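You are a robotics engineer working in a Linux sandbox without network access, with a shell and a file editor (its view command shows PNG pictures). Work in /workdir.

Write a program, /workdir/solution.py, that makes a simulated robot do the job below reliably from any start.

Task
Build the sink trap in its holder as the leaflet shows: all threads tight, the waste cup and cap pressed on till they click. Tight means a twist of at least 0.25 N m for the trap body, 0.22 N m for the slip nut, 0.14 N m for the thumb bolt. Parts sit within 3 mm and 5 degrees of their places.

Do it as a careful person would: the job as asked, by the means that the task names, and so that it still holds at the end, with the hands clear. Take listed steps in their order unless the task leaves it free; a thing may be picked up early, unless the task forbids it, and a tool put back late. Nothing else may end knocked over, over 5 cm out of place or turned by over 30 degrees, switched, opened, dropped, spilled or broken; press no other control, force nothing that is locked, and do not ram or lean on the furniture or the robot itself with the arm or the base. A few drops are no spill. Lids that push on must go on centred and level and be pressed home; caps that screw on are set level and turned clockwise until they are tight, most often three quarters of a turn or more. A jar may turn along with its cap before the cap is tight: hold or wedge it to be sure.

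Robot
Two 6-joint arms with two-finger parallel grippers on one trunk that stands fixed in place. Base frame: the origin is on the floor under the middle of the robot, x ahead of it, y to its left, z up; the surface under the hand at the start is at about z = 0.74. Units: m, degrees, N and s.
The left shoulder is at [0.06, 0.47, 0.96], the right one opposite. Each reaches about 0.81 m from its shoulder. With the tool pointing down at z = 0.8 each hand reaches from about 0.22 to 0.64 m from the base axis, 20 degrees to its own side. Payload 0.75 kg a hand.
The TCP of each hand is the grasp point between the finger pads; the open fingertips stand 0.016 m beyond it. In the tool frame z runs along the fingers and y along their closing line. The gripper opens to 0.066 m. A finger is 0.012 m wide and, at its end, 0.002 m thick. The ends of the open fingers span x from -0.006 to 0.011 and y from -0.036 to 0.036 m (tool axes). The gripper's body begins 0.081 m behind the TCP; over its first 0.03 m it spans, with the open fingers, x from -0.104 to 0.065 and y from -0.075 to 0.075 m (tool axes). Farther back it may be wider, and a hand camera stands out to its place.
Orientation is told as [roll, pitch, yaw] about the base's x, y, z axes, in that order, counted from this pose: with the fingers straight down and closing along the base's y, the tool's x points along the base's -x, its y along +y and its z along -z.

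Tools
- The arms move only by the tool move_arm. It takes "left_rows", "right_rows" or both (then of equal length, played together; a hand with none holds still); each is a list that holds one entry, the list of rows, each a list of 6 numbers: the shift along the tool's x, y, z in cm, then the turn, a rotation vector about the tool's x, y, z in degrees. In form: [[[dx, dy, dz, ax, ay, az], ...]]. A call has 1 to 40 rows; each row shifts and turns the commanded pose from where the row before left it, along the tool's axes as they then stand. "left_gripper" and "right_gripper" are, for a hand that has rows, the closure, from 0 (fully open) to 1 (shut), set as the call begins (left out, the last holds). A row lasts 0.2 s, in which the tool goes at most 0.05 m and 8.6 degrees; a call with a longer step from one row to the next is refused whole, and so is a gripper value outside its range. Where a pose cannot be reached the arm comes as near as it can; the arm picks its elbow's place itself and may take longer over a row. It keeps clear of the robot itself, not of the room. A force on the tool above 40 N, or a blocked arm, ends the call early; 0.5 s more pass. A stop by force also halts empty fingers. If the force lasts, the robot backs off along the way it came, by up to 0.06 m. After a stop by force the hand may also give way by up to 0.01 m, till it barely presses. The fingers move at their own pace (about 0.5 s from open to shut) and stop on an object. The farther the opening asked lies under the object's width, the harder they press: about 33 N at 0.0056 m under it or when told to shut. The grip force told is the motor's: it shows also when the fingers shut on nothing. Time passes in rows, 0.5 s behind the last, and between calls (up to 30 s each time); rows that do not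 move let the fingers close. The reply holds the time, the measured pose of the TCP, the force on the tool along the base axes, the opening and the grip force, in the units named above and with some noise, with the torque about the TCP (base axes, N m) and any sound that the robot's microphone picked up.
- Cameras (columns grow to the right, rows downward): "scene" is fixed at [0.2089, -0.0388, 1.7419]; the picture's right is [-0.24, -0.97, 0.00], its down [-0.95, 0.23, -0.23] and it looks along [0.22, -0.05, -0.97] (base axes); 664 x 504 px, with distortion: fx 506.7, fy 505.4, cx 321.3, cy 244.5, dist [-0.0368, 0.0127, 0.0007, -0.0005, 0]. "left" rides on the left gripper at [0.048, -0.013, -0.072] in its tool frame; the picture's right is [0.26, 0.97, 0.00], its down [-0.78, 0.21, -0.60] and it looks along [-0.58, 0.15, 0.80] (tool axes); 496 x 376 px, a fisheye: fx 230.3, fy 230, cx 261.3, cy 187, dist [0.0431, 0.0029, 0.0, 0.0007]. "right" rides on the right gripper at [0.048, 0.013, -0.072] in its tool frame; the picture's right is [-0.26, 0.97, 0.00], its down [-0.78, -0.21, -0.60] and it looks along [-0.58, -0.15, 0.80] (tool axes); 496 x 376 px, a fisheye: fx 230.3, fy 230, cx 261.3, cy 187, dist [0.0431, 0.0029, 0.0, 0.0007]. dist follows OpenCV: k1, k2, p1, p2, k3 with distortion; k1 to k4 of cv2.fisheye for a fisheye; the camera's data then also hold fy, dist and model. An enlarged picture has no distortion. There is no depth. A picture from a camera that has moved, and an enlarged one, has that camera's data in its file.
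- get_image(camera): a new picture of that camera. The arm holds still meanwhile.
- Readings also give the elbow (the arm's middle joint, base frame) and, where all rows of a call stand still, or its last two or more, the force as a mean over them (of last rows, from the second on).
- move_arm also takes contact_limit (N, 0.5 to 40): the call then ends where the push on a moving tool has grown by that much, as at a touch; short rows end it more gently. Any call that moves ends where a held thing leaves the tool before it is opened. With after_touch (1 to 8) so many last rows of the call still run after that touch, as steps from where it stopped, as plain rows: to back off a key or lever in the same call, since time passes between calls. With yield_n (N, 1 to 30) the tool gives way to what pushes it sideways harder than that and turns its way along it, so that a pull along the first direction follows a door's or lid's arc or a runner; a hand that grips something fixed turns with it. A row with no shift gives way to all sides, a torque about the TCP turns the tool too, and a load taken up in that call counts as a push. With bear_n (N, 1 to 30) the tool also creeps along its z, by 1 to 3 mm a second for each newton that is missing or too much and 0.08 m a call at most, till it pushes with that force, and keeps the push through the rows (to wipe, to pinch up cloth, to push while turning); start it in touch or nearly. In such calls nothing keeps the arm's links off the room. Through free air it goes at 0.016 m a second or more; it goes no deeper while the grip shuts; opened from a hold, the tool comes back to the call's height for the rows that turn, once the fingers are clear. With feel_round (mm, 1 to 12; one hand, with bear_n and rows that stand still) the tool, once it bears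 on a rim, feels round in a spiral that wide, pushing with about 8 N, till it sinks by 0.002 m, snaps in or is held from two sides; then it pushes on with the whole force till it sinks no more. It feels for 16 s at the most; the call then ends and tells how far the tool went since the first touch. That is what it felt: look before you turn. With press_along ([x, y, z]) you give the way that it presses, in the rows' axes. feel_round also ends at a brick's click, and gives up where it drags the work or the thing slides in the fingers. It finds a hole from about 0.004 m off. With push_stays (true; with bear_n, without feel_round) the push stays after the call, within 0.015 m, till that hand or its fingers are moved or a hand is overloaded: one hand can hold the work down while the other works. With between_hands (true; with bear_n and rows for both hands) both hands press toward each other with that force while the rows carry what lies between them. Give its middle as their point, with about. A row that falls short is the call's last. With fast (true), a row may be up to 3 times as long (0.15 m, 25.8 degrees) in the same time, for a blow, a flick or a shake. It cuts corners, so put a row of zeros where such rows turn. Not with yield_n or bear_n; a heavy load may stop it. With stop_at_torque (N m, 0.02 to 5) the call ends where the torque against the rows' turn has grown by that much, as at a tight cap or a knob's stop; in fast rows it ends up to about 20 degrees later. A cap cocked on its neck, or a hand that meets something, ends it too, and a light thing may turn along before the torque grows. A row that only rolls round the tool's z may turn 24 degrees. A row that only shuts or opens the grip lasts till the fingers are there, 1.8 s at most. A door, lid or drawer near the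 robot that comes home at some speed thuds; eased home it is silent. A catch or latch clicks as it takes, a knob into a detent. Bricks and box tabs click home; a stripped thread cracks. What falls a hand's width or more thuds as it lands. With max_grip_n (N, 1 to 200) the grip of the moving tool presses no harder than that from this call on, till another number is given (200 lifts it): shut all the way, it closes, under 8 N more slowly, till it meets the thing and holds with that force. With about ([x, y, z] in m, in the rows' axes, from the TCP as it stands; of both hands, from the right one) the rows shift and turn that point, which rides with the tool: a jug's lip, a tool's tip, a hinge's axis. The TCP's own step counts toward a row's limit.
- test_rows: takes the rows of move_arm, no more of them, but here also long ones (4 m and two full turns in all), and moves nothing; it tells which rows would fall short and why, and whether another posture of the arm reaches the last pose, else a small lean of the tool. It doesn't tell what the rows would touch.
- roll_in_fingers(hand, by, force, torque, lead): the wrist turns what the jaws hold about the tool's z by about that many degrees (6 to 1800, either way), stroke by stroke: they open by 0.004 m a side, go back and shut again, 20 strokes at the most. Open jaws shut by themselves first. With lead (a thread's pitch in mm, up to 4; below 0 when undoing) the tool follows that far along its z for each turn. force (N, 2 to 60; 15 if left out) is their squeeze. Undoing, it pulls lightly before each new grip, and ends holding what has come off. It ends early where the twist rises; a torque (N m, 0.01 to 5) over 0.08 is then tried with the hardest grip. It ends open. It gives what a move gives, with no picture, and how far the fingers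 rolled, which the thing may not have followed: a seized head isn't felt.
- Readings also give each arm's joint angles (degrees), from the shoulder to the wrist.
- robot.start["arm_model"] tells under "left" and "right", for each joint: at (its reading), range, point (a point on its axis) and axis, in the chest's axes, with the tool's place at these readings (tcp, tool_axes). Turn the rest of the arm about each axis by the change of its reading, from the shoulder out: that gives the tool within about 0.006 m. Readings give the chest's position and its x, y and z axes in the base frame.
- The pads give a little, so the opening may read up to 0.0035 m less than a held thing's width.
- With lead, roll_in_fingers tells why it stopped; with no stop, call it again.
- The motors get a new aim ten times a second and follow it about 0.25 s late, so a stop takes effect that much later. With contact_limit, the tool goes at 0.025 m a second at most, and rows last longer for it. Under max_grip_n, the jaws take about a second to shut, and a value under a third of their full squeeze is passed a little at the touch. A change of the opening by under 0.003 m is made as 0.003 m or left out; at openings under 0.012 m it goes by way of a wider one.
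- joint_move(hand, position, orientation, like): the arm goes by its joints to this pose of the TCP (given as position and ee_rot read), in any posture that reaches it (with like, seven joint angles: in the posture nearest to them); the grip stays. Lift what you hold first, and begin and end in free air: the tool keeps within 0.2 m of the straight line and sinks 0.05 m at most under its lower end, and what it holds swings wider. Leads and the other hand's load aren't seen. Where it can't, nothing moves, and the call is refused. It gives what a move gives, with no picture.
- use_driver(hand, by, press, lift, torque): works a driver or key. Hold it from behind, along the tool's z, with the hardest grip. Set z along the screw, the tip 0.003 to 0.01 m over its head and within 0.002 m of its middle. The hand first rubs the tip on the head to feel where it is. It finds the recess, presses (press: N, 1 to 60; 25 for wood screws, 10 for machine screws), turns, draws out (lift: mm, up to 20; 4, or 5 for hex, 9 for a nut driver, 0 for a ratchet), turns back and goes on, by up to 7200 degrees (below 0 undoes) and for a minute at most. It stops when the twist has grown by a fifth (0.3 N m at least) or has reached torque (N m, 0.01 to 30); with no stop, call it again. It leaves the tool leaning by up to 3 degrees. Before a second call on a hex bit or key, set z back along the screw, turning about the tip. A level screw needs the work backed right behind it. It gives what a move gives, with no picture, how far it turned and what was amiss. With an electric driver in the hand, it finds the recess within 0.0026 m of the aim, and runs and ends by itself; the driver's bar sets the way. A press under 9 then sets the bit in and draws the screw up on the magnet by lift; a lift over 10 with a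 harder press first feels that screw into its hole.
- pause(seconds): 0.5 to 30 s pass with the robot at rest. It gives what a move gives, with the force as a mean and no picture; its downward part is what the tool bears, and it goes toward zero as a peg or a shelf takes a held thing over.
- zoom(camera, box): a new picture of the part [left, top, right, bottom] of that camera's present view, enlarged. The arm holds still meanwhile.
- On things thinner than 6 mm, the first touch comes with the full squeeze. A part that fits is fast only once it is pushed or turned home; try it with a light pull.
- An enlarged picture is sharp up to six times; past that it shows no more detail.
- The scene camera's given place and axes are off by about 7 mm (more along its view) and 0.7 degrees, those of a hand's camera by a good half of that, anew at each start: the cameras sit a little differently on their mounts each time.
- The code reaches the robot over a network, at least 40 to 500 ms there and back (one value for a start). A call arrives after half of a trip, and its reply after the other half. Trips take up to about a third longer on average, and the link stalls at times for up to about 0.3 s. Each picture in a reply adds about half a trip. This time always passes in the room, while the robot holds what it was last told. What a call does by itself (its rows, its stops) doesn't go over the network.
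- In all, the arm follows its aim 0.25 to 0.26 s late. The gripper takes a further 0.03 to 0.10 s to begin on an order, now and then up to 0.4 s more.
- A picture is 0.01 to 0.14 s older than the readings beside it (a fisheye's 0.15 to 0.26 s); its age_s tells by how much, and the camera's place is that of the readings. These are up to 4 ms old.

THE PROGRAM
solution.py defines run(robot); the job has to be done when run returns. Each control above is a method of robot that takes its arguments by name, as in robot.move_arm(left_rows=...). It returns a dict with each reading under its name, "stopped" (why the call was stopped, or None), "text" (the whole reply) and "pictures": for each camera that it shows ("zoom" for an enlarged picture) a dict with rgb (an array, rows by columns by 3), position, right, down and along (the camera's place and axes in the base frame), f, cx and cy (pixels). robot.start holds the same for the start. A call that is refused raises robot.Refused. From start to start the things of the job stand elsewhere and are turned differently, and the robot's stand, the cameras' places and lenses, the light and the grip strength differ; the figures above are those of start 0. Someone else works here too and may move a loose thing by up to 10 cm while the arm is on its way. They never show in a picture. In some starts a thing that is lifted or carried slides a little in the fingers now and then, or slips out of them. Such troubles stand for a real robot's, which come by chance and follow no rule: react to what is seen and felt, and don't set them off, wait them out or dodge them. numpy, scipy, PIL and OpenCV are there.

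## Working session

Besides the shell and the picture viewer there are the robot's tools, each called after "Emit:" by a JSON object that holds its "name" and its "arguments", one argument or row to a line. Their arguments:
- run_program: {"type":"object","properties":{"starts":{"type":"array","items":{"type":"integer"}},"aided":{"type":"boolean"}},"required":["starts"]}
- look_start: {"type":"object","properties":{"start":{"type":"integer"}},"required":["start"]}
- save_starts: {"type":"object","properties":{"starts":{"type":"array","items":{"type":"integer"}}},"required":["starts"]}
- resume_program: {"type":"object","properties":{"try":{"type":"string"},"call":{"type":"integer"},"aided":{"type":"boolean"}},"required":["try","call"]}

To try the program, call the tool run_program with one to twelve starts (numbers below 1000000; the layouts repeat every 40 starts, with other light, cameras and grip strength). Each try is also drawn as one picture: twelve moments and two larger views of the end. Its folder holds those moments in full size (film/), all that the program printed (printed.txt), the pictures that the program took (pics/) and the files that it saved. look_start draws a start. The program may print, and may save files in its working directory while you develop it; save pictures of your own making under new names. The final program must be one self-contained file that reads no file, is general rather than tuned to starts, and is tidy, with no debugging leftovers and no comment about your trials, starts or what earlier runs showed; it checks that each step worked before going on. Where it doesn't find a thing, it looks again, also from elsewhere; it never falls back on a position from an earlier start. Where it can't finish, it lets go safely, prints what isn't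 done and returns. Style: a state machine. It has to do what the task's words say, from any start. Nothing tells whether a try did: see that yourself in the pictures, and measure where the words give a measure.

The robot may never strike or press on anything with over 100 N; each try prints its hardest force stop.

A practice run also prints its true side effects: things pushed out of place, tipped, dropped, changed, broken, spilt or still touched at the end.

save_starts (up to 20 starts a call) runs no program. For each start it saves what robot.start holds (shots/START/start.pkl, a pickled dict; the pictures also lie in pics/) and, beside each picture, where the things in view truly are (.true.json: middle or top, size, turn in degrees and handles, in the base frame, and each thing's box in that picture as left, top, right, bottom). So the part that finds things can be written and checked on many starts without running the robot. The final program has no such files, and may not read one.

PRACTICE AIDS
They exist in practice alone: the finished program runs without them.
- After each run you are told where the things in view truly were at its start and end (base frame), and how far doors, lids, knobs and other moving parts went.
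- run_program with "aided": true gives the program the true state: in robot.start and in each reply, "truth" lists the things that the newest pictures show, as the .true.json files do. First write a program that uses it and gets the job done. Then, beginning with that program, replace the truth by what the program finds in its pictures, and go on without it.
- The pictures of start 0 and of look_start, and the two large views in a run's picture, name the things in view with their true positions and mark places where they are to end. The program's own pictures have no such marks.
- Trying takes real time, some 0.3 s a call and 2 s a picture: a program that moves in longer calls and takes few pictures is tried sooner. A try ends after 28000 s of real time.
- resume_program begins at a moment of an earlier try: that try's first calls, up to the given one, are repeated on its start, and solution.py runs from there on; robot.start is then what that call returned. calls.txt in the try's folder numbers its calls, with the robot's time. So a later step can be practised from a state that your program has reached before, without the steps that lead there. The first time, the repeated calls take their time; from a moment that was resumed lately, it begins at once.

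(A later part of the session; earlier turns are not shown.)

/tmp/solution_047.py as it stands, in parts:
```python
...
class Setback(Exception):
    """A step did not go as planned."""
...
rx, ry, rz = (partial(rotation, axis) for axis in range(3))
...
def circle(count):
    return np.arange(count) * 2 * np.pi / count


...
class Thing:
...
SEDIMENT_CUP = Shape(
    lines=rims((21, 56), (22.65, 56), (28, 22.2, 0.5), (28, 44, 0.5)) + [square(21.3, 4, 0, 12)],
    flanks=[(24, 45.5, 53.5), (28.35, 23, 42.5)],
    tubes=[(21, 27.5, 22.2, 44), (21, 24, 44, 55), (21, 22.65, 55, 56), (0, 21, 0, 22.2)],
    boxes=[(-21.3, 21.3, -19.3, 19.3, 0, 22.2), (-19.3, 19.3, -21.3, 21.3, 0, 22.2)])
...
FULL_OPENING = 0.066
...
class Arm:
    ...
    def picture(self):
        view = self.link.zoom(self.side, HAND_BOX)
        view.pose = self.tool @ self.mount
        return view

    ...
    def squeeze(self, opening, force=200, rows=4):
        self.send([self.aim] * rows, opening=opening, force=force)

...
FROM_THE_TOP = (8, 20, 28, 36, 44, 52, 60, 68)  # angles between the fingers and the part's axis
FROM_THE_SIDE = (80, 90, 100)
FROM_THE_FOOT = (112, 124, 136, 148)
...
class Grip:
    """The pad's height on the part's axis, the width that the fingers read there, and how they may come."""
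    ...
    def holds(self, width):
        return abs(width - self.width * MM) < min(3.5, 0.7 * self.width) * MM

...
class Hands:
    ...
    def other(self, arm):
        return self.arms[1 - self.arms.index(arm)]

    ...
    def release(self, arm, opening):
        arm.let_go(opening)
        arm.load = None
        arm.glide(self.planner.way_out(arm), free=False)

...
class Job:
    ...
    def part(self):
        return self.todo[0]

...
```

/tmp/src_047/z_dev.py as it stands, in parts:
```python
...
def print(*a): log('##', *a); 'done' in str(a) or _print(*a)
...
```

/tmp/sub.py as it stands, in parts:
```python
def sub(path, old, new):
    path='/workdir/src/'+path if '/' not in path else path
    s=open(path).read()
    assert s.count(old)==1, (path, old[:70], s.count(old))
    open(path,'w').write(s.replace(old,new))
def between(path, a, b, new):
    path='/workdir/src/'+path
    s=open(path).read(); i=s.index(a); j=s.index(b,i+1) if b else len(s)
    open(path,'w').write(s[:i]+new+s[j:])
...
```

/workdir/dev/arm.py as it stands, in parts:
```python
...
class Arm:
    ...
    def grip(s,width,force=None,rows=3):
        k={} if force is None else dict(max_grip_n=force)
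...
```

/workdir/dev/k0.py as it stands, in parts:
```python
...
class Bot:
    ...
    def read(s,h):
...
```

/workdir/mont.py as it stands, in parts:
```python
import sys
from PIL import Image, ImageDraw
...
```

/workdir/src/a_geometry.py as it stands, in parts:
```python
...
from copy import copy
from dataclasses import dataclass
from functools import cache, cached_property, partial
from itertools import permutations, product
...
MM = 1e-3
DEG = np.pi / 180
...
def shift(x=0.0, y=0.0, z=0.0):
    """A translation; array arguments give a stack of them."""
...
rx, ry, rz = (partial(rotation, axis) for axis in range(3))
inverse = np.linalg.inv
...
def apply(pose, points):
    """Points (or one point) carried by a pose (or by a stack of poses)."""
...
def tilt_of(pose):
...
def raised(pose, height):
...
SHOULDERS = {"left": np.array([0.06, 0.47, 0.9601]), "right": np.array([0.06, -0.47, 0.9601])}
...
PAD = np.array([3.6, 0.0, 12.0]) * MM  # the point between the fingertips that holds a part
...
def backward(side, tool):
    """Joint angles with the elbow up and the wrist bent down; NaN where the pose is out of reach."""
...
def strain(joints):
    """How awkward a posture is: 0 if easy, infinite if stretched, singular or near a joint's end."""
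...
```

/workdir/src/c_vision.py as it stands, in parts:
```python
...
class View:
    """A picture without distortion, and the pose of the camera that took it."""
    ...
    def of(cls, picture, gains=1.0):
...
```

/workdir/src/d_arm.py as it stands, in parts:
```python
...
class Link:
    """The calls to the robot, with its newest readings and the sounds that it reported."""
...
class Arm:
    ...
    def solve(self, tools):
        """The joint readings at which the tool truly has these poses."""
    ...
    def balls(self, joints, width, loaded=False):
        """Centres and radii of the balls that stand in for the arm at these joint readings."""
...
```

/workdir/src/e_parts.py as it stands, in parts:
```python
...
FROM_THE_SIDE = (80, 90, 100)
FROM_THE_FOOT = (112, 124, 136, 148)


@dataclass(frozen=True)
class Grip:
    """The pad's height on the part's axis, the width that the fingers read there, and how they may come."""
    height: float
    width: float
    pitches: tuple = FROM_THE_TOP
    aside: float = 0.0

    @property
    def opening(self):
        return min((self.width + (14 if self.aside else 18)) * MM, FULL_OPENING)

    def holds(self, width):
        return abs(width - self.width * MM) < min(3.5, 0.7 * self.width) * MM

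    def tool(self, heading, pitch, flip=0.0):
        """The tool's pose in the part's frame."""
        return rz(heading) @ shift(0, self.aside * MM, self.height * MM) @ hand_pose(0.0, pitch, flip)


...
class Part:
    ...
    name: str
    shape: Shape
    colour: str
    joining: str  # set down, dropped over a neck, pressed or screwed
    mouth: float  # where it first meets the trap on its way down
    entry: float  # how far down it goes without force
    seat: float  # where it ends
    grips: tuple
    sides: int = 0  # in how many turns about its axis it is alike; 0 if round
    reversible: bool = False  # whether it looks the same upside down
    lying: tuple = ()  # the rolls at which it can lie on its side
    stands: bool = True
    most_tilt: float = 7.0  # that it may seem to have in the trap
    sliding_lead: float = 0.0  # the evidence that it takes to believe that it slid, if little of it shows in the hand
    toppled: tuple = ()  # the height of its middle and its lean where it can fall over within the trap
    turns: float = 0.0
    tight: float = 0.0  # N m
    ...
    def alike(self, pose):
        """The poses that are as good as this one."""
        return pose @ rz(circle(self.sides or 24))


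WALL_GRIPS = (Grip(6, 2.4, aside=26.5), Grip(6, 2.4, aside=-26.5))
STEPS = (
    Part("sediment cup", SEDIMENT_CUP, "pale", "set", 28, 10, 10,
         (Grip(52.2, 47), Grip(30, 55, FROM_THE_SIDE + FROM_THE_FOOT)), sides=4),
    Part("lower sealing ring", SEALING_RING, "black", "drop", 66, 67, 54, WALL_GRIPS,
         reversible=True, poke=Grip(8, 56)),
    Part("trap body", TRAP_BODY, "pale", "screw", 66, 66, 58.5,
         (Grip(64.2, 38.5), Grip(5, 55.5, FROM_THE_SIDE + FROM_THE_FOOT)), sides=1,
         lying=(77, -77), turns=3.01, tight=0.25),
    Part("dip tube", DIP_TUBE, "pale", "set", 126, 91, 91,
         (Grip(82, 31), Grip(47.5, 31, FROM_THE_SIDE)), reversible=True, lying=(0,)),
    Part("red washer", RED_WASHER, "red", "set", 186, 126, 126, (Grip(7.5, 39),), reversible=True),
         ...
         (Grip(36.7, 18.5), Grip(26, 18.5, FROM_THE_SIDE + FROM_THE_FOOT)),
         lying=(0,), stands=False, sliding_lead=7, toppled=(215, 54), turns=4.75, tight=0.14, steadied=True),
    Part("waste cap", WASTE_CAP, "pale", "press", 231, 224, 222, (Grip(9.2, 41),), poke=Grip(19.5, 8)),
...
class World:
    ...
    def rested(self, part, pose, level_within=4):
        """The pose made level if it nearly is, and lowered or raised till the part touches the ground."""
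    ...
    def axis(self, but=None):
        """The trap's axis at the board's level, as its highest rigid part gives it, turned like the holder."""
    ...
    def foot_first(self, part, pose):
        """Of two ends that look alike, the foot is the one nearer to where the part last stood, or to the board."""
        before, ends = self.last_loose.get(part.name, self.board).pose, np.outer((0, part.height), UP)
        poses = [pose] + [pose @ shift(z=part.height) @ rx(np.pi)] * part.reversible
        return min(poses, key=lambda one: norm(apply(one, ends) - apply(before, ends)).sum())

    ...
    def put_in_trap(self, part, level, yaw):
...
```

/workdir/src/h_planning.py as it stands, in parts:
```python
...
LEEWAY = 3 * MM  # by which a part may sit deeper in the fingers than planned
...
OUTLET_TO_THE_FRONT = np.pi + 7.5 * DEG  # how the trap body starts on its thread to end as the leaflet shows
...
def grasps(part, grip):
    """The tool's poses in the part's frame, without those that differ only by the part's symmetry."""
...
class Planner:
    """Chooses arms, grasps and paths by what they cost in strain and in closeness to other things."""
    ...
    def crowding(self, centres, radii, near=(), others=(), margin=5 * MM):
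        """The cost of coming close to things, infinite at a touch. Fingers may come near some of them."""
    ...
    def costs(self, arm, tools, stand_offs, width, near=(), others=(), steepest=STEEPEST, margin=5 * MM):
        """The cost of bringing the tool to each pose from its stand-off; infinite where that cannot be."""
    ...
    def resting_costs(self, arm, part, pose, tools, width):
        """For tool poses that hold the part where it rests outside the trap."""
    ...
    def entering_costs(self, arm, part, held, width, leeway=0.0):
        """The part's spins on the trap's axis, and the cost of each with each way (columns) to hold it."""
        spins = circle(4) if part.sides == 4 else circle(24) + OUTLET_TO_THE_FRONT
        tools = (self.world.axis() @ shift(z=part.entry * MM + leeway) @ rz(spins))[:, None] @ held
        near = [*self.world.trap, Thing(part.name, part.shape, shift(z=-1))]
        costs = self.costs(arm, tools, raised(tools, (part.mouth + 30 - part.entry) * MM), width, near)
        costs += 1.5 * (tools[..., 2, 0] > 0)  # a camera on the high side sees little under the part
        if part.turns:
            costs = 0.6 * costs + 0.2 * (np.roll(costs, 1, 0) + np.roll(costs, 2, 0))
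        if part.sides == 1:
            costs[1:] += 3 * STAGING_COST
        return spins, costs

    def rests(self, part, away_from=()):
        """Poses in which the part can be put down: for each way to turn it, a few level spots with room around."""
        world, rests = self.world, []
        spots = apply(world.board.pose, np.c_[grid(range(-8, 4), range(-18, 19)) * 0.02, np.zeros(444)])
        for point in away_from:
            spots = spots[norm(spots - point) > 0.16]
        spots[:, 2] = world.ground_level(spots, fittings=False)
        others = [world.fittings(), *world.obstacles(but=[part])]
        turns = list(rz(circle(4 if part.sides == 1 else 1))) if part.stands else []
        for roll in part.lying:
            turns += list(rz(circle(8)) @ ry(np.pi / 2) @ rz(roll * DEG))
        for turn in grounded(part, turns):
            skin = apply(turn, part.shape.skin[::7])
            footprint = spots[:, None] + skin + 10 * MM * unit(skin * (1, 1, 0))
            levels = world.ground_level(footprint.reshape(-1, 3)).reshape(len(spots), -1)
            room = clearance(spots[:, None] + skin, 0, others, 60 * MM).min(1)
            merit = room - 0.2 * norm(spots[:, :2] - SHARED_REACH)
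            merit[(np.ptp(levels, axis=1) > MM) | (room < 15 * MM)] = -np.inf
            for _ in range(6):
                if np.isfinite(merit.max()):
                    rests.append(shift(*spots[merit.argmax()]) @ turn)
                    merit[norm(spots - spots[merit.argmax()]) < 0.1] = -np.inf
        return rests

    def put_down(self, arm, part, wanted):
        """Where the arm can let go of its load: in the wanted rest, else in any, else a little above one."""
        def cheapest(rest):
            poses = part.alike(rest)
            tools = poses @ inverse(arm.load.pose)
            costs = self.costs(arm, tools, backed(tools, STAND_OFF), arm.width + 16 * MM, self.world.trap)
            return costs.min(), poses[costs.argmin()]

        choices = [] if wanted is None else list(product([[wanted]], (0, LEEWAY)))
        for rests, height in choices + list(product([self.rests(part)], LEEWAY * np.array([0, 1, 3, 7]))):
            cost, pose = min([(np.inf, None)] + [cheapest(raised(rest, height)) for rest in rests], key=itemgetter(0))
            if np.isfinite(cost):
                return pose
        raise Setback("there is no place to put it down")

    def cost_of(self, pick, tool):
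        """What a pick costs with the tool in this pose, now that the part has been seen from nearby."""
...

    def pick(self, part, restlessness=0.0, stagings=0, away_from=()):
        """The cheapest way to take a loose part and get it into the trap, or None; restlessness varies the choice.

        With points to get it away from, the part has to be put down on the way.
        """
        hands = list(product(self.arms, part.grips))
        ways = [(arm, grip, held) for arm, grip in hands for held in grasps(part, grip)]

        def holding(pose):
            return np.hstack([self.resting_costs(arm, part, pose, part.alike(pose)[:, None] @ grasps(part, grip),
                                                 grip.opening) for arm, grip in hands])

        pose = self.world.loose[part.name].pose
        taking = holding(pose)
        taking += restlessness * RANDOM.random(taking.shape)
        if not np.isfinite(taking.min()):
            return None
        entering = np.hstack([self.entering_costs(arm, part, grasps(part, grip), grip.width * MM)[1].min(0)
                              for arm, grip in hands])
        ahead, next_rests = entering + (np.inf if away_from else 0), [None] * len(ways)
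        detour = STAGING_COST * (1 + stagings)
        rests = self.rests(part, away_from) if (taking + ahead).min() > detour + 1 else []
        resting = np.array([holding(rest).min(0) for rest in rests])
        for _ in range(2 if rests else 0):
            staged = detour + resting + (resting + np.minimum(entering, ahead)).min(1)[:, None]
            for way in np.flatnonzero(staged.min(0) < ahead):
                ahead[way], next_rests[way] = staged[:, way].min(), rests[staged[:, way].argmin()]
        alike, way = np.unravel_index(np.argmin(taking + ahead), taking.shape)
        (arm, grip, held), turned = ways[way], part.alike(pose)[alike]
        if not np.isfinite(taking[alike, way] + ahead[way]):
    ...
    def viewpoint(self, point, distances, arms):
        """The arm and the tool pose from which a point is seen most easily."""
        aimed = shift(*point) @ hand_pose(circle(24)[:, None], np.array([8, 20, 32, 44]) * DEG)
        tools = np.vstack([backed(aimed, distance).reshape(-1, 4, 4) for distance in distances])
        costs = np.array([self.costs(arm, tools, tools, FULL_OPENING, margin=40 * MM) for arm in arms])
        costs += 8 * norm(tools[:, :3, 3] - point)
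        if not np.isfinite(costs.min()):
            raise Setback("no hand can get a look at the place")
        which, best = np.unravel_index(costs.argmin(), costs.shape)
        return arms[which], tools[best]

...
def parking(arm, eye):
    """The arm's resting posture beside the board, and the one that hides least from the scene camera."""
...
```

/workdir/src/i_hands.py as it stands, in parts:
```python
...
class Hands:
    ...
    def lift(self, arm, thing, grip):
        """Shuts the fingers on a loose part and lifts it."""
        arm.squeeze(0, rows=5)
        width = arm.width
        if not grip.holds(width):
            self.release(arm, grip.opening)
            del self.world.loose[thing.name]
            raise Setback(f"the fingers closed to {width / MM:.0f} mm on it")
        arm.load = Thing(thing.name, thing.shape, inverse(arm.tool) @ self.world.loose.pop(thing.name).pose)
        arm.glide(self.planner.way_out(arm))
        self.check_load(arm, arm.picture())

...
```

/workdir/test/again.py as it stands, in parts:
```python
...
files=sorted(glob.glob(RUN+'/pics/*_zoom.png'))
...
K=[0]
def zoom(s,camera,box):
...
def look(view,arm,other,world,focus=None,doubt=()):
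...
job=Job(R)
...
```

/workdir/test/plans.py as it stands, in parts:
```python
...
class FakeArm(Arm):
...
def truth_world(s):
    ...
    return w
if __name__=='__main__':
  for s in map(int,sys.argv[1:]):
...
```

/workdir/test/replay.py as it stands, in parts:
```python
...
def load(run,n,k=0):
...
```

View /workdir/runs/047_start316/film.png

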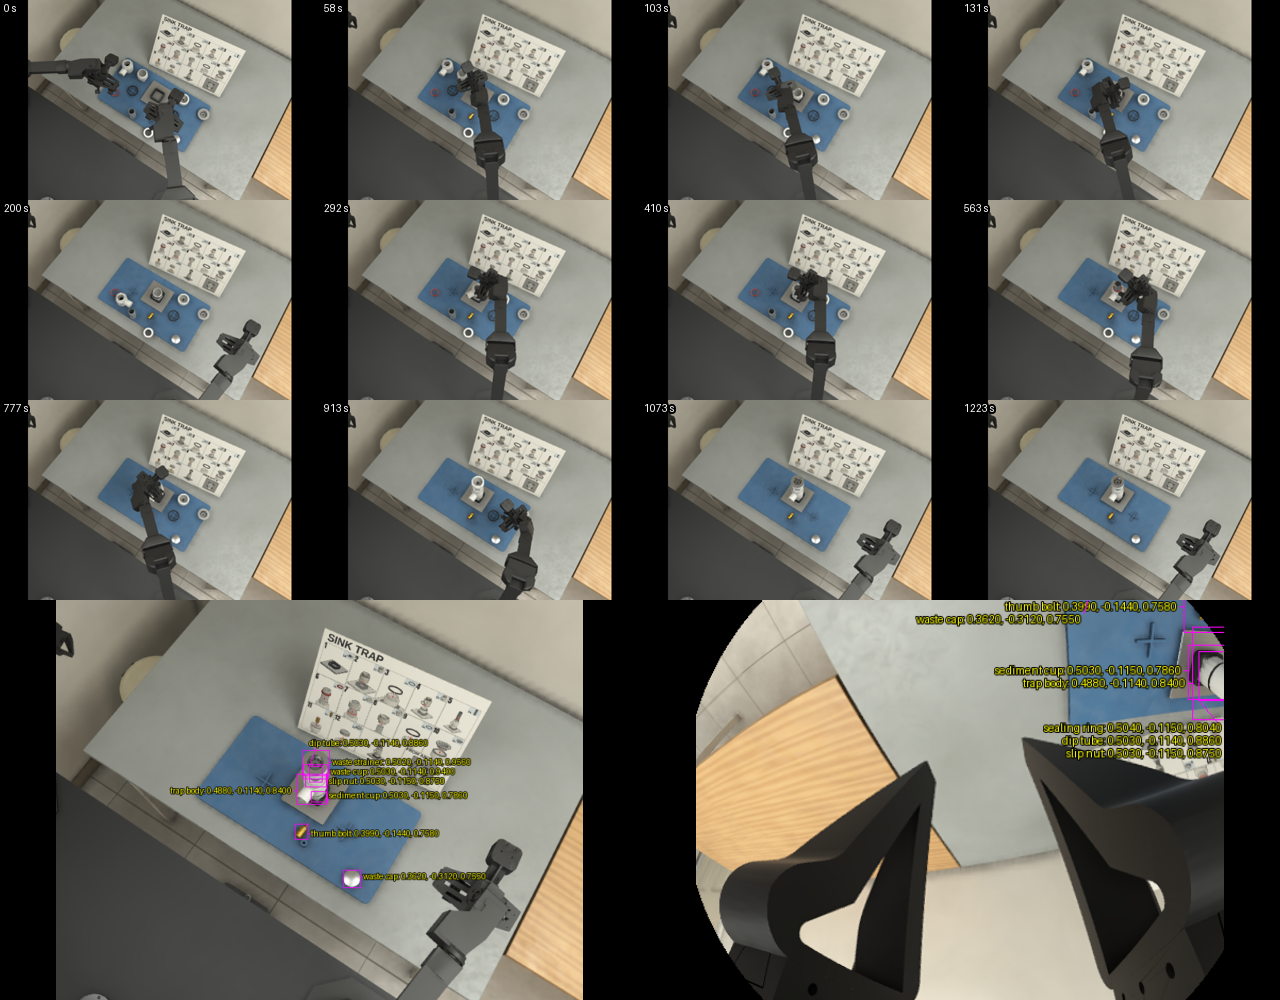

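View /workdir/runs/047_start311/film.png

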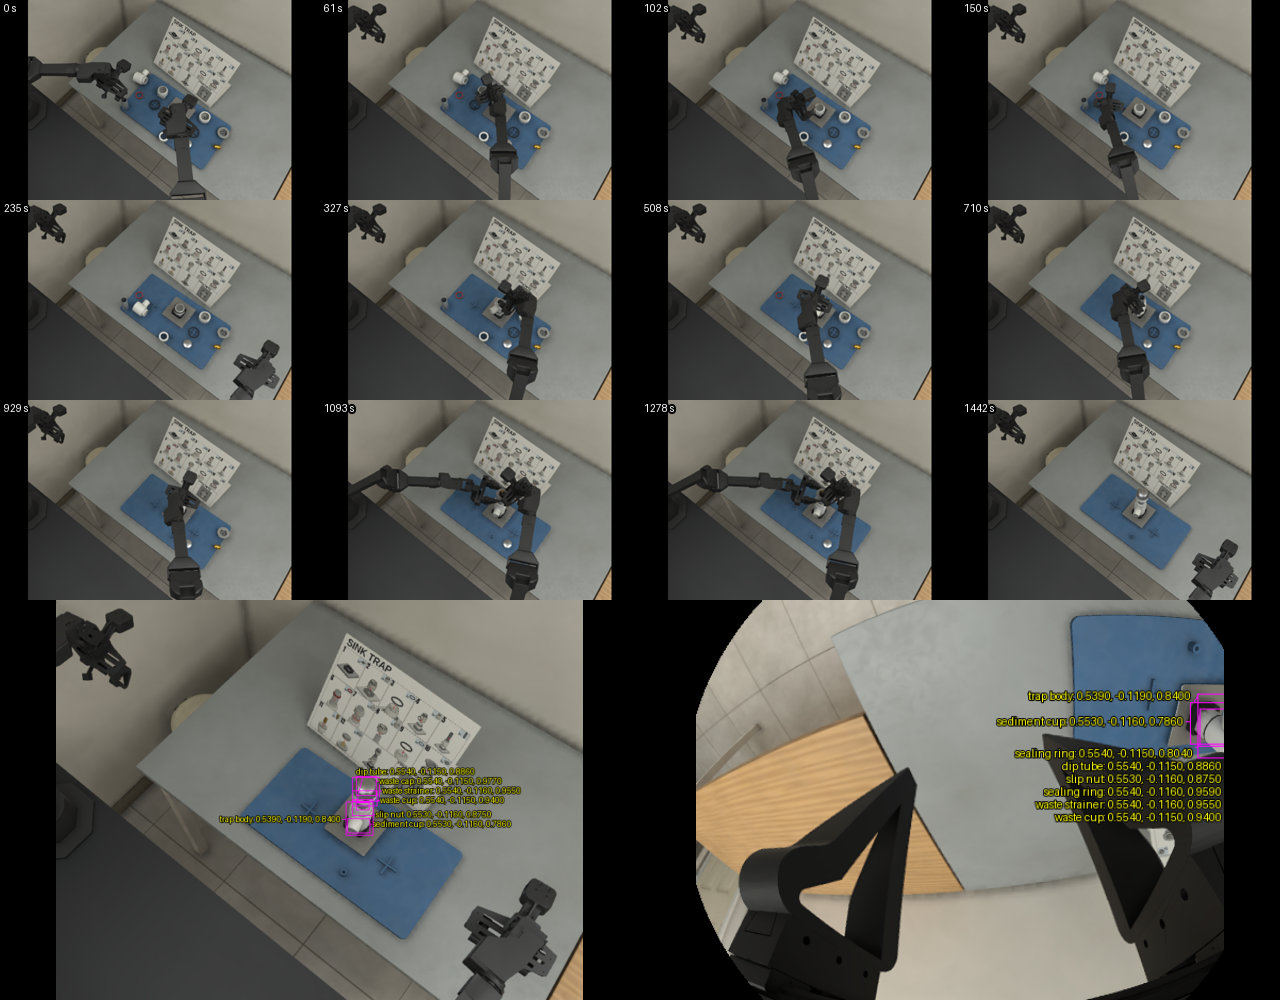

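```bash
cd /workdir && cat > test/p311.py <<'E'
import sys,json
src=open('/workdir/test/plans.py').read().split("if __name__")[0]; exec(src)
link=Link(FakeRobot); arms=[FakeArm(link,h) for h in SHOULDERS]
for a in arms: a.q=parking(a,np.array([.2,0,1.7]))[0]; a.has_bearings=True
def told(f,a):
    d=json.load(open(f)); d['rgb']=np.zeros((4,4,3)); return View.of(d).pose@inverse(a.mount)
w=truth_world(31); P=Planner(w,arms); a=arms[1]
for p in STEPS[:2]: del w.loose[p.name]; w.put_in_trap(p,p.seat*MM,np.pi)
p=STEPS[2]; del w.loose[p.name]
for n in (166,168,178):
    t=told(f'runs/047_start311/pics/{n}_zoom.json',a); print(n,apply(t,PAD),(np.pi-tilt_of(t))/DEG,np.degrees(backward('right',t)))
t=shift(*(w.axis()@shift(z=.066+.0642))[:3,3]-apply(t,PAD))@t
for k in (1,0):
    held=inverse(w.axis()@shift(z=.066)@rz(OUTLET_TO_THE_FRONT+k*15*DEG))@t
    sp,c=P.entering_costs(a,p,held[None],.0385,LEEWAY); print(k,c[[-2,-1,0,1,2,3],0])
    for s in (-2,-1,0,1,2):
        tool=w.axis()@shift(z=.069)@rz(sp[s])@held; q=a.solve(tool); print('  ',s,np.degrees(q),strain(q),strain(a.solve(raised(tool,.03))),P.crowding(*a.balls(q[None],.0385),w.trap))
print('316')
w=truth_world(36); P=Planner(w,arms)
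for p in STEPS[:9]: del w.loose[p.name]; w.put_in_trap(p,p.seat*MM,np.pi)
p=STEPS[9]
for yaw in (86,99):
  for sg in (1,-1):
    w.loose[p.name].pose=w.rested(p,shift(.399,-.144,.758)@rz(yaw*DEG-sg*np.pi/2)@ry(np.pi/2)@shift(z=-p.height/2))
    k=P.pick(p); print(yaw,sg,k and (k.arm.side,k.grip.height,(np.pi-tilt_of(inverse(k.pose)@k.tool))/DEG,k.rest is None,P.cost_of(k,k.tool)))
    pose=w.loose[p.name].pose
    for arm in arms:
        for g in p.grips: print('    ',arm.side,g.height,P.resting_costs(arm,p,pose,p.alike(pose)[:,None]@grasps(p,g),g.opening).min(0))
E
python3 test/p311.py
```

```text
166 [ 0.56 -0.12  0.92] 53.974124354996334 [ 19.75  45.91  60.11  56.99  68.68 -93.73]
168 [ 0.56 -0.12  0.9 ] 52.6404535322774 [ 20.04  47.08  61.19  56.35  67.05 -95.13]
178 [ 0.56 -0.12  0.89] 52.78057679864103 [ 20.19  47.6   61.54  56.82  66.48 -95.95]
1 [  inf   inf   inf 18.62 20.93   inf]
   -2 [ 30.61  30.71  95.08  79.01  15.39 -89.59] inf inf [0.]
   -1 [ 25.85  34.01  88.96  71.22  31.85 -93.31] 0.00023116011311263637 0.0 [0.]
   0 [ 22.42  39.48  78.68  63.77  48.32 -95.89] 0.0 0.0 [0.]
   1 [ 20.46  47.29  63.74  57.57  65.24 -97.54] 0.0 0.0 [0.]
   2 [ 19.85  59.19  40.49  53.19  84.05 -96.8 ] 2.360916011141906 2.9867989072169783 [0.]
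0 [  inf   inf  0.62 20.93   inf   inf]
   -2 [ 25.85  34.01  88.96  71.22  31.85 -93.31] 0.0002311601131125175 0.0 [0.]
   -1 [ 22.42  39.48  78.68  63.77  48.32 -95.89] 0.0 0.0 [0.]
   0 [ 20.46  47.29  63.74  57.57  65.24 -97.54] 0.0 0.0 [0.]
   1 [ 19.85  59.19  40.49  53.19  84.05 -96.8 ] 2.360916011141906 2.9867989072169783 [0.]
   2 [20.36   nan   nan   nan   nan   nan] inf inf [nan]
316
86 1 ('right', 26, np.float64(112.0), False, np.float64(0.1956965493721544))
     left 36.7 [inf inf inf inf inf inf inf inf inf inf inf inf inf inf inf inf]
     left 26 [inf inf inf inf inf inf inf inf inf inf inf inf inf inf]
     right 36.7 [inf inf inf inf inf inf inf inf inf inf inf inf inf inf inf inf]
     right 26 [ inf  inf  inf  inf 0.92  inf 0.2  0.16 2.28 3.09  inf  inf  inf  inf]
86 -1 None
     left 36.7 [inf inf inf inf inf inf inf inf inf inf inf inf inf inf inf inf]
     left 26 [inf inf inf inf inf inf inf inf inf inf inf inf inf inf]
     right 36.7 [inf inf inf inf inf inf inf inf inf inf inf inf inf inf inf inf]
     right 26 [inf inf inf inf inf inf inf inf inf inf inf inf inf inf]
99 1 ('right', 26, np.float64(112.0), False, np.float64(0.3558810836921838))
     left 36.7 [inf inf inf inf inf inf inf inf inf inf inf inf inf inf inf inf]
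     left 26 [inf inf inf inf inf inf inf inf inf inf inf inf inf inf]
     right 36.7 [inf inf inf inf inf inf inf inf inf inf inf inf inf inf inf inf]
     right 26 [ inf  inf  inf  inf  inf  inf 0.36 0.35 0.57 1.57 1.65  inf  inf  inf]
99 -1 None
     left 36.7 [inf inf inf inf inf inf inf inf inf inf inf inf inf inf inf inf]
     left 26 [inf inf inf inf inf inf inf inf inf inf inf inf inf inf]
     right 36.7 [inf inf inf inf inf inf inf inf inf inf inf inf inf inf inf inf]
     right 26 [inf inf inf inf inf inf inf inf inf inf inf inf inf inf]
```

```bash
cd /workdir && cat > solution.py <<'E'
def run(robot):
    def show(r):
        print(r["left_position"], r["left_ee_rot"], r["left_width"], r["left_ft_force"], [(t["centre"], t.get("tilt")) for t in r.get("truth") or [] if t["name"] == "sediment cup"])
    show(robot.start)
    r = robot.zoom(camera="left", box=[70, 0, 450, 260]); print([(t["centre"], t.get("tilt")) for t in r.get("truth") or [] if t["name"] == "sediment cup"])
    r = robot.move_arm(left_rows=[[[0] * 6] * 2], left_gripper=1, max_grip_n=200); show(r)
    r = robot.zoom(camera="left", box=[70, 0, 450, 260]); print([(t["centre"], t.get("tilt")) for t in r.get("truth") or [] if t["name"] == "sediment cup"])
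E
```

```text
(no output)
```

Emit:
{"name": "resume_program", "arguments": {
  "try": "047_start323",
  "call": 30,
  "aided": true
}}

```text
start 323: the program ran to its end; ended at 77 s after 3 calls; force stops 0; side effects: none; picture: runs/048_start323/film.png
truly, at the start (base frame, m): sediment cup middle [0.553, 0.06, 0.776], turned -90.0 degrees; sealing ring middle [0.458, 0.06, 0.757], turned -90.0 degrees; dip tube middle [0.441, 0.171, 0.795], turned 176.0 degrees; red washer middle [0.316, 0.168, 0.748], turned 48.0 degrees; sealing ring middle [0.458, -0.19, 0.757], turned -90.0 degrees; waste strainer middle [0.533, -0.312, 0.756], turned 176.0 degrees; trap body middle [0.538, 0.155, 0.782], turned -90.0 degrees; slip nut middle [0.317, -0.054, 0.756], turned -147.0 degrees; waste cup middle [0.553, -0.19, 0.768], turned -90.0 degrees; thumb bolt middle [0.384, 0.205, 0.756], turned 74.0 degrees; waste cap middle [0.339, -0.203, 0.755], turned 50.0 degrees; trap holder middle [0.503, -0.065, 0.762], turned -90.0 degrees; blue work board middle [0.468, -0.065, 0.751], turned -90.0 degrees
truly, at the end (base frame, m): sediment cup middle [0.602, 0.08, 0.776], turned 179.0 degrees; sealing ring middle [0.458, 0.06, 0.757], turned -90.0 degrees; dip tube middle [0.441, 0.171, 0.795], turned 176.0 degrees; red washer middle [0.316, 0.168, 0.748], turned 48.0 degrees; sealing ring middle [0.458, -0.19, 0.757], turned -90.0 degrees; waste strainer middle [0.533, -0.312, 0.756], turned 176.0 degrees; trap body middle [0.538, 0.155, 0.782], turned -90.0 degrees; slip nut middle [0.317, -0.054, 0.756], turned -147.0 degrees; waste cup middle [0.553, -0.19, 0.768], turned -90.0 degrees; thumb bolt middle [0.384, 0.205, 0.756], turned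 74.0 degrees; waste cap middle [0.339, -0.203, 0.755], turned 50.0 degrees; trap holder middle [0.503, -0.065, 0.762], turned -90.0 degrees; blue work board middle [0.468, -0.065, 0.751], turned -90.0 degrees; sink trap leaflet middle [0.757, 0.019, 0.873], turned -94.0 degrees
[0.5459, 0.0606, 0.8116] [0.7, -50.6, 14.9] 0.0659 [-0.6, 2.1, 0.0] [([0.553, 0.06, 0.776], 0)]
[([0.553, 0.06, 0.776], 0)]
[0.5446, 0.0606, 0.8091] [0.9, -50.4, 14.5] 0.0 [-2.9, 4.1, -0.8] [([0.602, 0.08, 0.776], 0)]
[([0.602, 0.08, 0.776], 0)]
```

```bash
cd /workdir && cp /tmp/solution_047.py solution.py; ls runs/048_start323/pics; cat >> test/again.py <<'E'
if os.environ.get('EXTRA'):
    a=job.pick.arm; w=job.world; th=w.loose.get('sediment cup') or Thing('sediment cup',SEDIMENT_CUP,w.holder.pose@shift(.051,.1247)); w.loose[th.name]=th
    files[K[0]:]=[os.environ['EXTRA']]; N+=1; W['left']=.0659
    fit=look(a.picture(),a,job.hands.other(a),w,th,(3,1.5)); print('pad in part',apply(inverse(th.pose),a.pad)*1e3,(np.pi-tilt_of(a.tool))/DEG)
E
EXTRA=$(ls runs/048_start323/pics/*zoom.png | head -1) python3 test/again.py runs/047_start323 18 | tail -3; python3 mont.py 2 1.4 /tmp/a19.png $(ls runs/048_start323/pics/*zoom.png | tail -1)
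```

```text
039_zoom.json
039_zoom.png
041_zoom.json
041_zoom.png
039_zoom.png left off [  0.    0.  -40.3]
  look q0.86 d0.1 [ 0.3 -0.1  0.3] focus 0.83 moved [-1.1 -0.1  0. ] at [ 49.9 124.6   0. ] tilt 0.4 yaw 0 in tool [45.2 -0.6 43.5]
pad in part [ 0.7  0.2 52.2] 51.853927166094124
```

View /tmp/m.png

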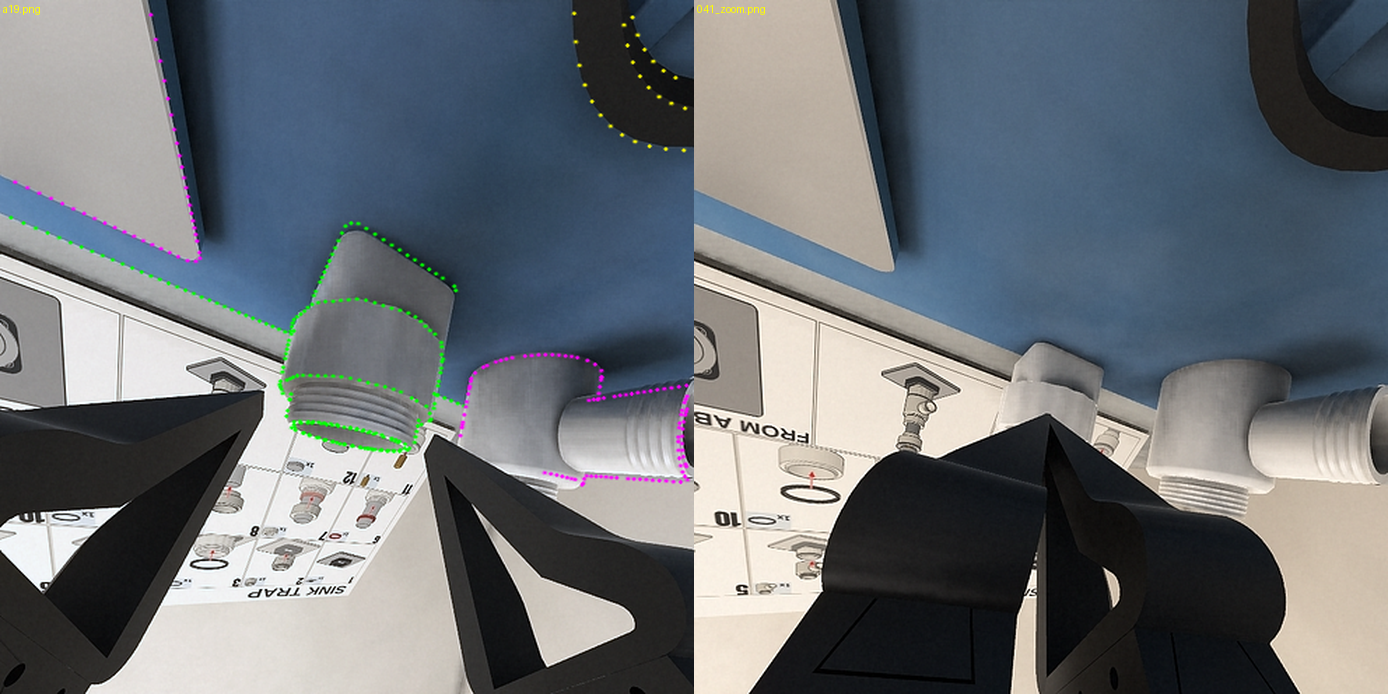

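```bash
cd /workdir && cat > solution.py <<'E'
def run(robot):
    def show(r):
        z = robot.zoom(camera="left", box=[70, 0, 450, 260])
        print(r["left_position"], r["left_ee_rot"], r["left_width"], r["left_grip_force"], r["left_ft_force"], [(t["centre"], t.get("tilt"), t["yaw"]) for t in z.get("truth") or [] if t["name"] == "sediment cup"])
    for w in (54, 50, 47, 44, 41, 0):
        show(robot.move_arm(left_rows=[[[0] * 6] * 2], left_gripper=1 - w / 66, max_grip_n=200))
E
```

```text
(no output)
```

Emit:
{"name": "resume_program", "arguments": {
  "try": "047_start323",
  "call": 30,
  "aided": true
}}

```text
start 323: the program ran to its end; ended at 83 s after 12 calls; force stops 0; side effects: bt bowl is still touched; picture: runs/049_start323/film.png
truly, at the start (base frame, m): sediment cup middle [0.553, 0.06, 0.776], turned -90.0 degrees; sealing ring middle [0.458, 0.06, 0.757], turned -90.0 degrees; dip tube middle [0.441, 0.171, 0.795], turned 176.0 degrees; red washer middle [0.316, 0.168, 0.748], turned 48.0 degrees; sealing ring middle [0.458, -0.19, 0.757], turned -90.0 degrees; waste strainer middle [0.533, -0.312, 0.756], turned 176.0 degrees; trap body middle [0.538, 0.155, 0.782], turned -90.0 degrees; slip nut middle [0.317, -0.054, 0.756], turned -147.0 degrees; waste cup middle [0.553, -0.19, 0.768], turned -90.0 degrees; thumb bolt middle [0.384, 0.205, 0.756], turned 74.0 degrees; waste cap middle [0.339, -0.203, 0.755], turned 50.0 degrees; trap holder middle [0.503, -0.065, 0.762], turned -90.0 degrees; blue work board middle [0.468, -0.065, 0.751], turned -90.0 degrees
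truly, at the end (base frame, m): sediment cup middle [0.562, 0.063, 0.776], turned -84.0 degrees; sealing ring middle [0.458, 0.06, 0.757], turned -90.0 degrees; dip tube middle [0.441, 0.171, 0.795], turned 176.0 degrees; red washer middle [0.316, 0.168, 0.748], turned 48.0 degrees; sealing ring middle [0.458, -0.19, 0.757], turned -90.0 degrees; waste strainer middle [0.533, -0.312, 0.756], turned 176.0 degrees; trap body middle [0.538, 0.155, 0.782], turned -90.0 degrees; slip nut middle [0.317, -0.054, 0.756], turned -147.0 degrees; waste cup middle [0.553, -0.19, 0.768], turned -90.0 degrees; thumb bolt middle [0.385, 0.206, 0.756], turned 69.0 degrees; waste cap middle [0.339, -0.203, 0.755], turned 50.0 degrees; trap holder middle [0.503, -0.065, 0.762], turned -90.0 degrees; blue work board middle [0.468, -0.065, 0.751], turned -90.0 degrees; sink trap leaflet middle [0.757, 0.019, 0.873], turned -94.0 degrees
[0.545, 0.0611, 0.809] [0.9, -50.4, 14.6] 0.054 0.1 [-2.6, 5.1, 0.0] [([0.559, 0.062, 0.776], 0, -89.0)]
[0.5453, 0.061, 0.8095] [1.0, -50.5, 14.5] 0.05 0.0 [0.5, 0.2, -0.5] [([0.561, 0.064, 0.776], 0, -83.0)]
[0.5452, 0.061, 0.8098] [0.9, -50.5, 14.5] 0.047 0.1 [-0.5, 0.4, -0.5] [([0.562, 0.063, 0.776], 0, -83.0)]
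[0.5453, 0.061, 0.81] [0.9, -50.5, 14.6] 0.0437 30.7 [-0.7, 0.7, 0.0] [([0.563, 0.063, 0.776], 0, -84.0)]
[0.5452, 0.0609, 0.81] [1.0, -50.5, 14.5] 0.0441 14.8 [-0.7, 2.3, 0.7] [([0.562, 0.063, 0.776], 0, -84.0)]
[0.5452, 0.0609, 0.81] [1.0, -50.4, 14.4] 0.0437 31.6 [-1.4, 2.0, 0.2] [([0.562, 0.063, 0.776], 0, -84.0)]
```

```bash
cd /workdir && cat > solution.py <<'E'
def run(robot):
    def show(r, look=True):
        z = robot.zoom(camera="left", box=[70, 0, 450, 260]) if look else {}
        print(r["clock"], r["left_position"], r["left_ee_rot"], r["left_joint angles"], r["left_width"], r["left_grip_force"], r["left_ft_force"], [(t["centre"], t.get("tilt"), t["yaw"]) for t in z.get("truth") or [] if t["name"] == "sediment cup"])
    show(robot.start, False)
    show(robot.pause(seconds=0.5), False)
    show(robot.pause(seconds=1.5))
    show(robot.move_arm(left_rows=[[[0] * 6] * 6], left_gripper=1, max_grip_n=6))
    show(robot.move_arm(left_rows=[[[0] * 6] * 3], left_gripper=1, max_grip_n=200))
E
grep -h -A1 "squeeze#" runs/046_start28[0-6]/out.txt | grep -c .
```

```text
971
```

Emit:
{"name": "resume_program", "arguments": {
  "try": "047_start323",
  "call": 30,
  "aided": true
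}}

```text
start 323: the program ran to its end; ended at 84 s after 7 calls; force stops 0; side effects: bt bowl is still touched; picture: runs/050_start323/film.png
truly, at the start (base frame, m): sediment cup middle [0.553, 0.06, 0.776], turned -90.0 degrees; sealing ring middle [0.458, 0.06, 0.757], turned -90.0 degrees; dip tube middle [0.441, 0.171, 0.795], turned 176.0 degrees; red washer middle [0.316, 0.168, 0.748], turned 48.0 degrees; sealing ring middle [0.458, -0.19, 0.757], turned -90.0 degrees; waste strainer middle [0.533, -0.312, 0.756], turned 176.0 degrees; trap body middle [0.538, 0.155, 0.782], turned -90.0 degrees; slip nut middle [0.317, -0.054, 0.756], turned -147.0 degrees; waste cup middle [0.553, -0.19, 0.768], turned -90.0 degrees; thumb bolt middle [0.384, 0.205, 0.756], turned 74.0 degrees; waste cap middle [0.339, -0.203, 0.755], turned 50.0 degrees; trap holder middle [0.503, -0.065, 0.762], turned -90.0 degrees; blue work board middle [0.468, -0.065, 0.751], turned -90.0 degrees
truly, at the end (base frame, m): sediment cup middle [0.553, 0.06, 0.776], turned -90.0 degrees; sealing ring middle [0.458, 0.06, 0.757], turned -90.0 degrees; dip tube middle [0.441, 0.171, 0.795], turned 176.0 degrees; red washer middle [0.316, 0.168, 0.748], turned 48.0 degrees; sealing ring middle [0.458, -0.19, 0.757], turned -90.0 degrees; waste strainer middle [0.533, -0.312, 0.756], turned 176.0 degrees; trap body middle [0.538, 0.155, 0.782], turned -90.0 degrees; slip nut middle [0.317, -0.054, 0.756], turned -147.0 degrees; waste cup middle [0.553, -0.19, 0.768], turned -90.0 degrees; thumb bolt middle [0.384, 0.205, 0.756], turned 72.0 degrees; waste cap middle [0.339, -0.203, 0.755], turned 50.0 degrees; trap holder middle [0.503, -0.065,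 0.762], turned -90.0 degrees; blue work board middle [0.468, -0.065, 0.751], turned -90.0 degrees; sink trap leaflet middle [0.757, 0.019, 0.873], turned -94.0 degrees
75.2 [0.5459, 0.0606, 0.8116] [0.7, -50.6, 14.9] [53.2, 59.8, 0.0, 54.1, -57.0, 59.4, 96.4] 0.0659 0.0 [-0.6, 2.1, 0.0] []
76.3 [0.5459, 0.0605, 0.8118] [0.7, -50.7, 14.9] [53.2, 59.8, 0.0, 54.0, -57.0, 59.4, 96.4] 0.0659 0.1 [-1.2, 3.1, 0.1] []
78.4 [0.546, 0.0603, 0.8121] [0.6, -50.7, 15.0] [53.2, 59.8, 0.0, 54.0, -57.0, 59.4, 96.4] 0.0659 0.1 [-0.8, 2.3, 0.4] [([0.553, 0.06, 0.776], 0, -90.0)]
82.0 [0.5457, 0.0603, 0.8109] [0.5, -50.6, 15.0] [53.2, 59.7, 0.0, 54.3, -57.0, 59.1, 96.5] 0.0466 6.1 [2.7, -4.8, 1.0] [([0.553, 0.06, 0.776], 0, -90.0)]
83.4 [0.5456, 0.0604, 0.811] [0.5, -50.5, 15.0] [53.2, 59.7, 0.0, 54.2, -56.9, 59.2, 96.4] 0.046 31.4 [-1.2, 2.0, 1.0] [([0.553, 0.06, 0.776], 0, -90.0)]
```

```bash
cd /workdir && cp /tmp/solution_047.py solution.py && cat > /tmp/e1.py <<'E'
exec(open('/workdir/test/sub.py').read())
sub(A,"from dataclasses import dataclass\n","from dataclasses import dataclass, replace\n")
sub(E,'''    aside: float = 0.0

    @property
    def opening(self):
        return min((self.width + (14 if self.aside else 18)) * MM, FULL_OPENING)
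''','''    aside: float = 0.0
    play: float = 18.0  # by how much the open fingers are wider

    @property
    def opening(self):
        return min((self.width + self.play) * MM, FULL_OPENING)
''')
sub(E,"WALL_GRIPS = (Grip(6, 2.4, aside=26.5), Grip(6, 2.4, aside=-26.5))","WALL_GRIPS = tuple(Grip(6, 2.4, aside=aside, play=14) for aside in (26.5, -26.5))")
sub(E,'''    sides: int = 0  # in how''','''    spare_grips: tuple = ()  # for where the usual ones find no room
    sides: int = 0  # in how''')
sub(E,'''        return pose @ rz(circle(self.sides or 24))
''','''        return pose @ rz(circle(self.sides or 24))

    def either_way(self, pose):
        """The pose, and the one with the ends swapped if these look the same."""
        return [pose] + [pose @ shift(z=self.height) @ rx(np.pi)] * self.reversible

    @property
    def rolls(self):
        """The rolls at which it can be laid on its side if nothing else helps."""
        return self.lying or (() if self.height < 18 * MM else (0, 30, 60) if self.sides else (0,))
''')
sub(E,'''        poses = [pose] + [pose @ shift(z=part.height) @ rx(np.pi)] * part.reversible
        return min(poses, key=''','''        return min(part.either_way(pose), key=''')
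sub(E,'''         (Grip(52.2, 47), Grip(30, 55, FROM_THE_SIDE + FROM_THE_FOOT)), sides=4),''','''         (Grip(53, 47), Grip(30, 55, FROM_THE_SIDE + FROM_THE_FOOT)), spare_grips=(Grip(36, 55),), sides=4),''')
sub(E,'''(Grip(82, 31), Grip(47.5, 31, FROM_THE_SIDE)), reversible=True, lying=(0,)),''','''(Grip(82, 31), Grip(47.5, 31, FROM_THE_SIDE)), reversible=True, lying=(0,),
         spare_grips=tuple(Grip(height, 31, FROM_ALL_OVER) for height in (68, 47.5))),''')
sub(E,'''         lying=(0,), stands=False, sliding_lead''','''         spare_grips=tuple(Grip(height, 18.5, FROM_ALL_OVER) for height in (17, 26, 36.7)),
         lying=(0,), stands=False, sliding_lead''')
sub(E,'''FROM_THE_FOOT = (112, 124, 136, 148)
''','''FROM_THE_FOOT = (112, 124, 136, 148)
FROM_ALL_OVER = FROM_THE_TOP[4:] + FROM_THE_SIDE + FROM_THE_FOOT[:3]
''')
sub(H,"0.2 * (np.roll(costs, 1, 0) + np.roll(costs, 2, 0))","0.2 * (np.roll(costs, 1, 0) + np.minimum(np.roll(costs, 2, 0), 30))")
sub(H,"def rests(self, part, away_from=()):","def rests(self, part, rolls, away_from=()):")
sub(H,"for roll in part.lying:\n            turns += list(rz(circle(8))","for roll in rolls:\n            turns += list(rz(circle(8))")
sub(H,"product([self.rests(part)], LEEWAY","product([self.rests(part, part.rolls)], LEEWAY")
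between(H,"    def pick(self, part, restlessness","        hands = list(product(self.arms, part.grips))",'''    def pick(self, part, restlessness=0.0, stagings=0, away_from=()):
        """A way to take a loose part and get it into the trap, or None.

        The usual grips come first, then all of them, and last of all with the fingers barely open.
        """
        pose, grips = self.world.loose[part.name].pose, part.grips + part.spare_grips
        narrow = tuple(replace(grip, play=9) for grip in grips)
        means = [(part.grips, pose, part.lying), *product((grips, narrow), part.either_way(pose), [part.rolls])]
        picks = (self.cheapest_pick(part, *one, restlessness, stagings, away_from) for one in means)
        return next(filter(None, picks), None)

    def cheapest_pick(self, part, grips, pose, rolls, restlessness, stagings, away_from):
        """The cheapest pick with these grips and rests, or None; restlessness varies the choice.

        With points to get it away from, the part has to be put down on the way.
        """
''')
sub(H,"hands = list(product(self.arms, part.grips))","hands = list(product(self.arms, grips))")
sub(H,'''        pose = self.world.loose[part.name].pose
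        taking = holding(pose)''','''        taking = holding(pose)''')
sub(H,"self.rests(part, away_from) if","self.rests(part, rolls, away_from) if")
sub(I,'''        """Shuts the fingers on a loose part and lifts it."""
        arm.squeeze(0, rows=5)
        width = arm.width
        if not grip.holds(width):
            self.release(arm, grip.opening)
            del self.world.loose[thing.name]
            raise Setback(f"the fingers closed to {width / MM:.0f} mm on it")
''','''        """Shuts the fingers on a loose part, gently at first so that it cannot shoot out, and lifts it."""
        for force, rows in ((6, 6), (200, 3)):
            arm.squeeze(0, force, rows)
            width = arm.width
            if not grip.holds(width - (force < 200) * MM):
                self.release(arm, grip.opening)
                del self.world.loose[thing.name]
                raise Setback(f"the fingers closed to {width / MM:.0f} mm on it")
''')
sub(J,'''        if not np.isfinite(costs.min()):
            return self.stage
''','''        turned_wrongly = part.sides == 1 and costs.argmin() > 0
        if not np.isfinite(costs.min()) or (turned_wrongly and self.progress.stagings < 3):
            return self.stage
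''')
E
cat test/sub.py; python3 /tmp/e1.py && sed -n '/def pick/,/taking = holding/p' src/h_planning.py; grep -h -A0 "squeeze#" runs/046_start280/out.txt | awk '{print $2,$3}' | sort | uniq -c | sort -k2 | head -60 | tr '\n' ';'
```

```text
def sub(path, old, new):
    path='/workdir/src/'+path if '/' not in path else path
    s=open(path).read()
    assert s.count(old)==1, (path, old[:70], s.count(old))
    open(path,'w').write(s.replace(old,new))
def between(path, a, b, new):
    path='/workdir/src/'+path
    s=open(path).read(); i=s.index(a); j=s.index(b,i+1) if b else len(s)
    open(path,'w').write(s[:i]+new+s[j:])
A,B,C,D,E,F,G,H,I,J,Z='a_geometry.py b_shapes.py c_vision.py d_arm.py e_parts.py f_seeing.py g_looking.py h_planning.py i_hands.py j_job.py z_dev.py'.split()
    def pick(self, part, restlessness=0.0, stagings=0, away_from=()):
        """A way to take a loose part and get it into the trap, or None.

        The usual grips come first, then all of them, and last of all with the fingers barely open.
        """
        pose, grips = self.world.loose[part.name].pose, part.grips + part.spare_grips
        narrow = tuple(replace(grip, play=9) for grip in grips)
        means = [(part.grips, pose, part.lying), *product((grips, narrow), part.either_way(pose), [part.rolls])]
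        picks = (self.cheapest_pick(part, *one, restlessness, stagings, away_from) for one in means)
        return next(filter(None, picks), None)

    def cheapest_pick(self, part, grips, pose, rolls, restlessness, stagings, away_from):
        """The cheapest pick with these grips and rests, or None; restlessness varies the choice.

        With points to get it away from, the part has to be put down on the way.
        """
        hands = list(product(self.arms, grips))
        ways = [(arm, grip, held) for arm, grip in hands for held in grasps(part, grip)]

        def holding(pose):
            return np.hstack([self.resting_costs(arm, part, pose, part.alike(pose)[:, None] @ grasps(part, grip),
                                                 grip.opening) for arm, grip in hands])

        taking = holding(pose)
     47  ;      1 w18.5 gf32.7;      1 w18.5 gf33.0;      1 w18.5 gf33.1;      2 w18.7 gf20.8;      1 w18.7 gf21.2;      1 w18.7 gf21.3;      3 w18.7 gf21.5;      2 w18.7 gf21.6;      1 w18.7 gf21.7;      1 w18.7 gf22.0;      1 w18.7 gf22.4;      1 w18.9 gf21.4;      1 w18.9 gf21.6;      1 w18.9 gf21.7;      1 w2.5 gf33.3;      1 w2.9 gf33.4;      1 w30.7 gf32.4;      1 w38.2 gf33.1;      1 w38.4 gf17.6;      1 w38.4 gf19.6;      1 w38.4 gf33.0;      1 w38.4 gf33.6;      1 w38.6 gf17.1;      1 w38.6 gf17.3;      1 w38.6 gf17.6;      1 w38.9 gf17.4;      2 w38.9 gf17.6;      1 w40.5 gf33.0;      1 w46.0 gf32.8;      1 w47.5 gf33.5;      1 w47.9 gf12.2;      1 w47.9 gf13.1;      1 w47.9 gf13.5;      1 w48.1 gf33.5;      1 w48.3 gf13.0;      1 w48.3 gf13.1;      2 w48.3 gf13.4;      1 w48.5 gf13.1;      1 w55.2 gf32.8;      1 w55.6 gf33.3;      1 w55.9 gf33.4;      1 w58.8 gf33.2;
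```

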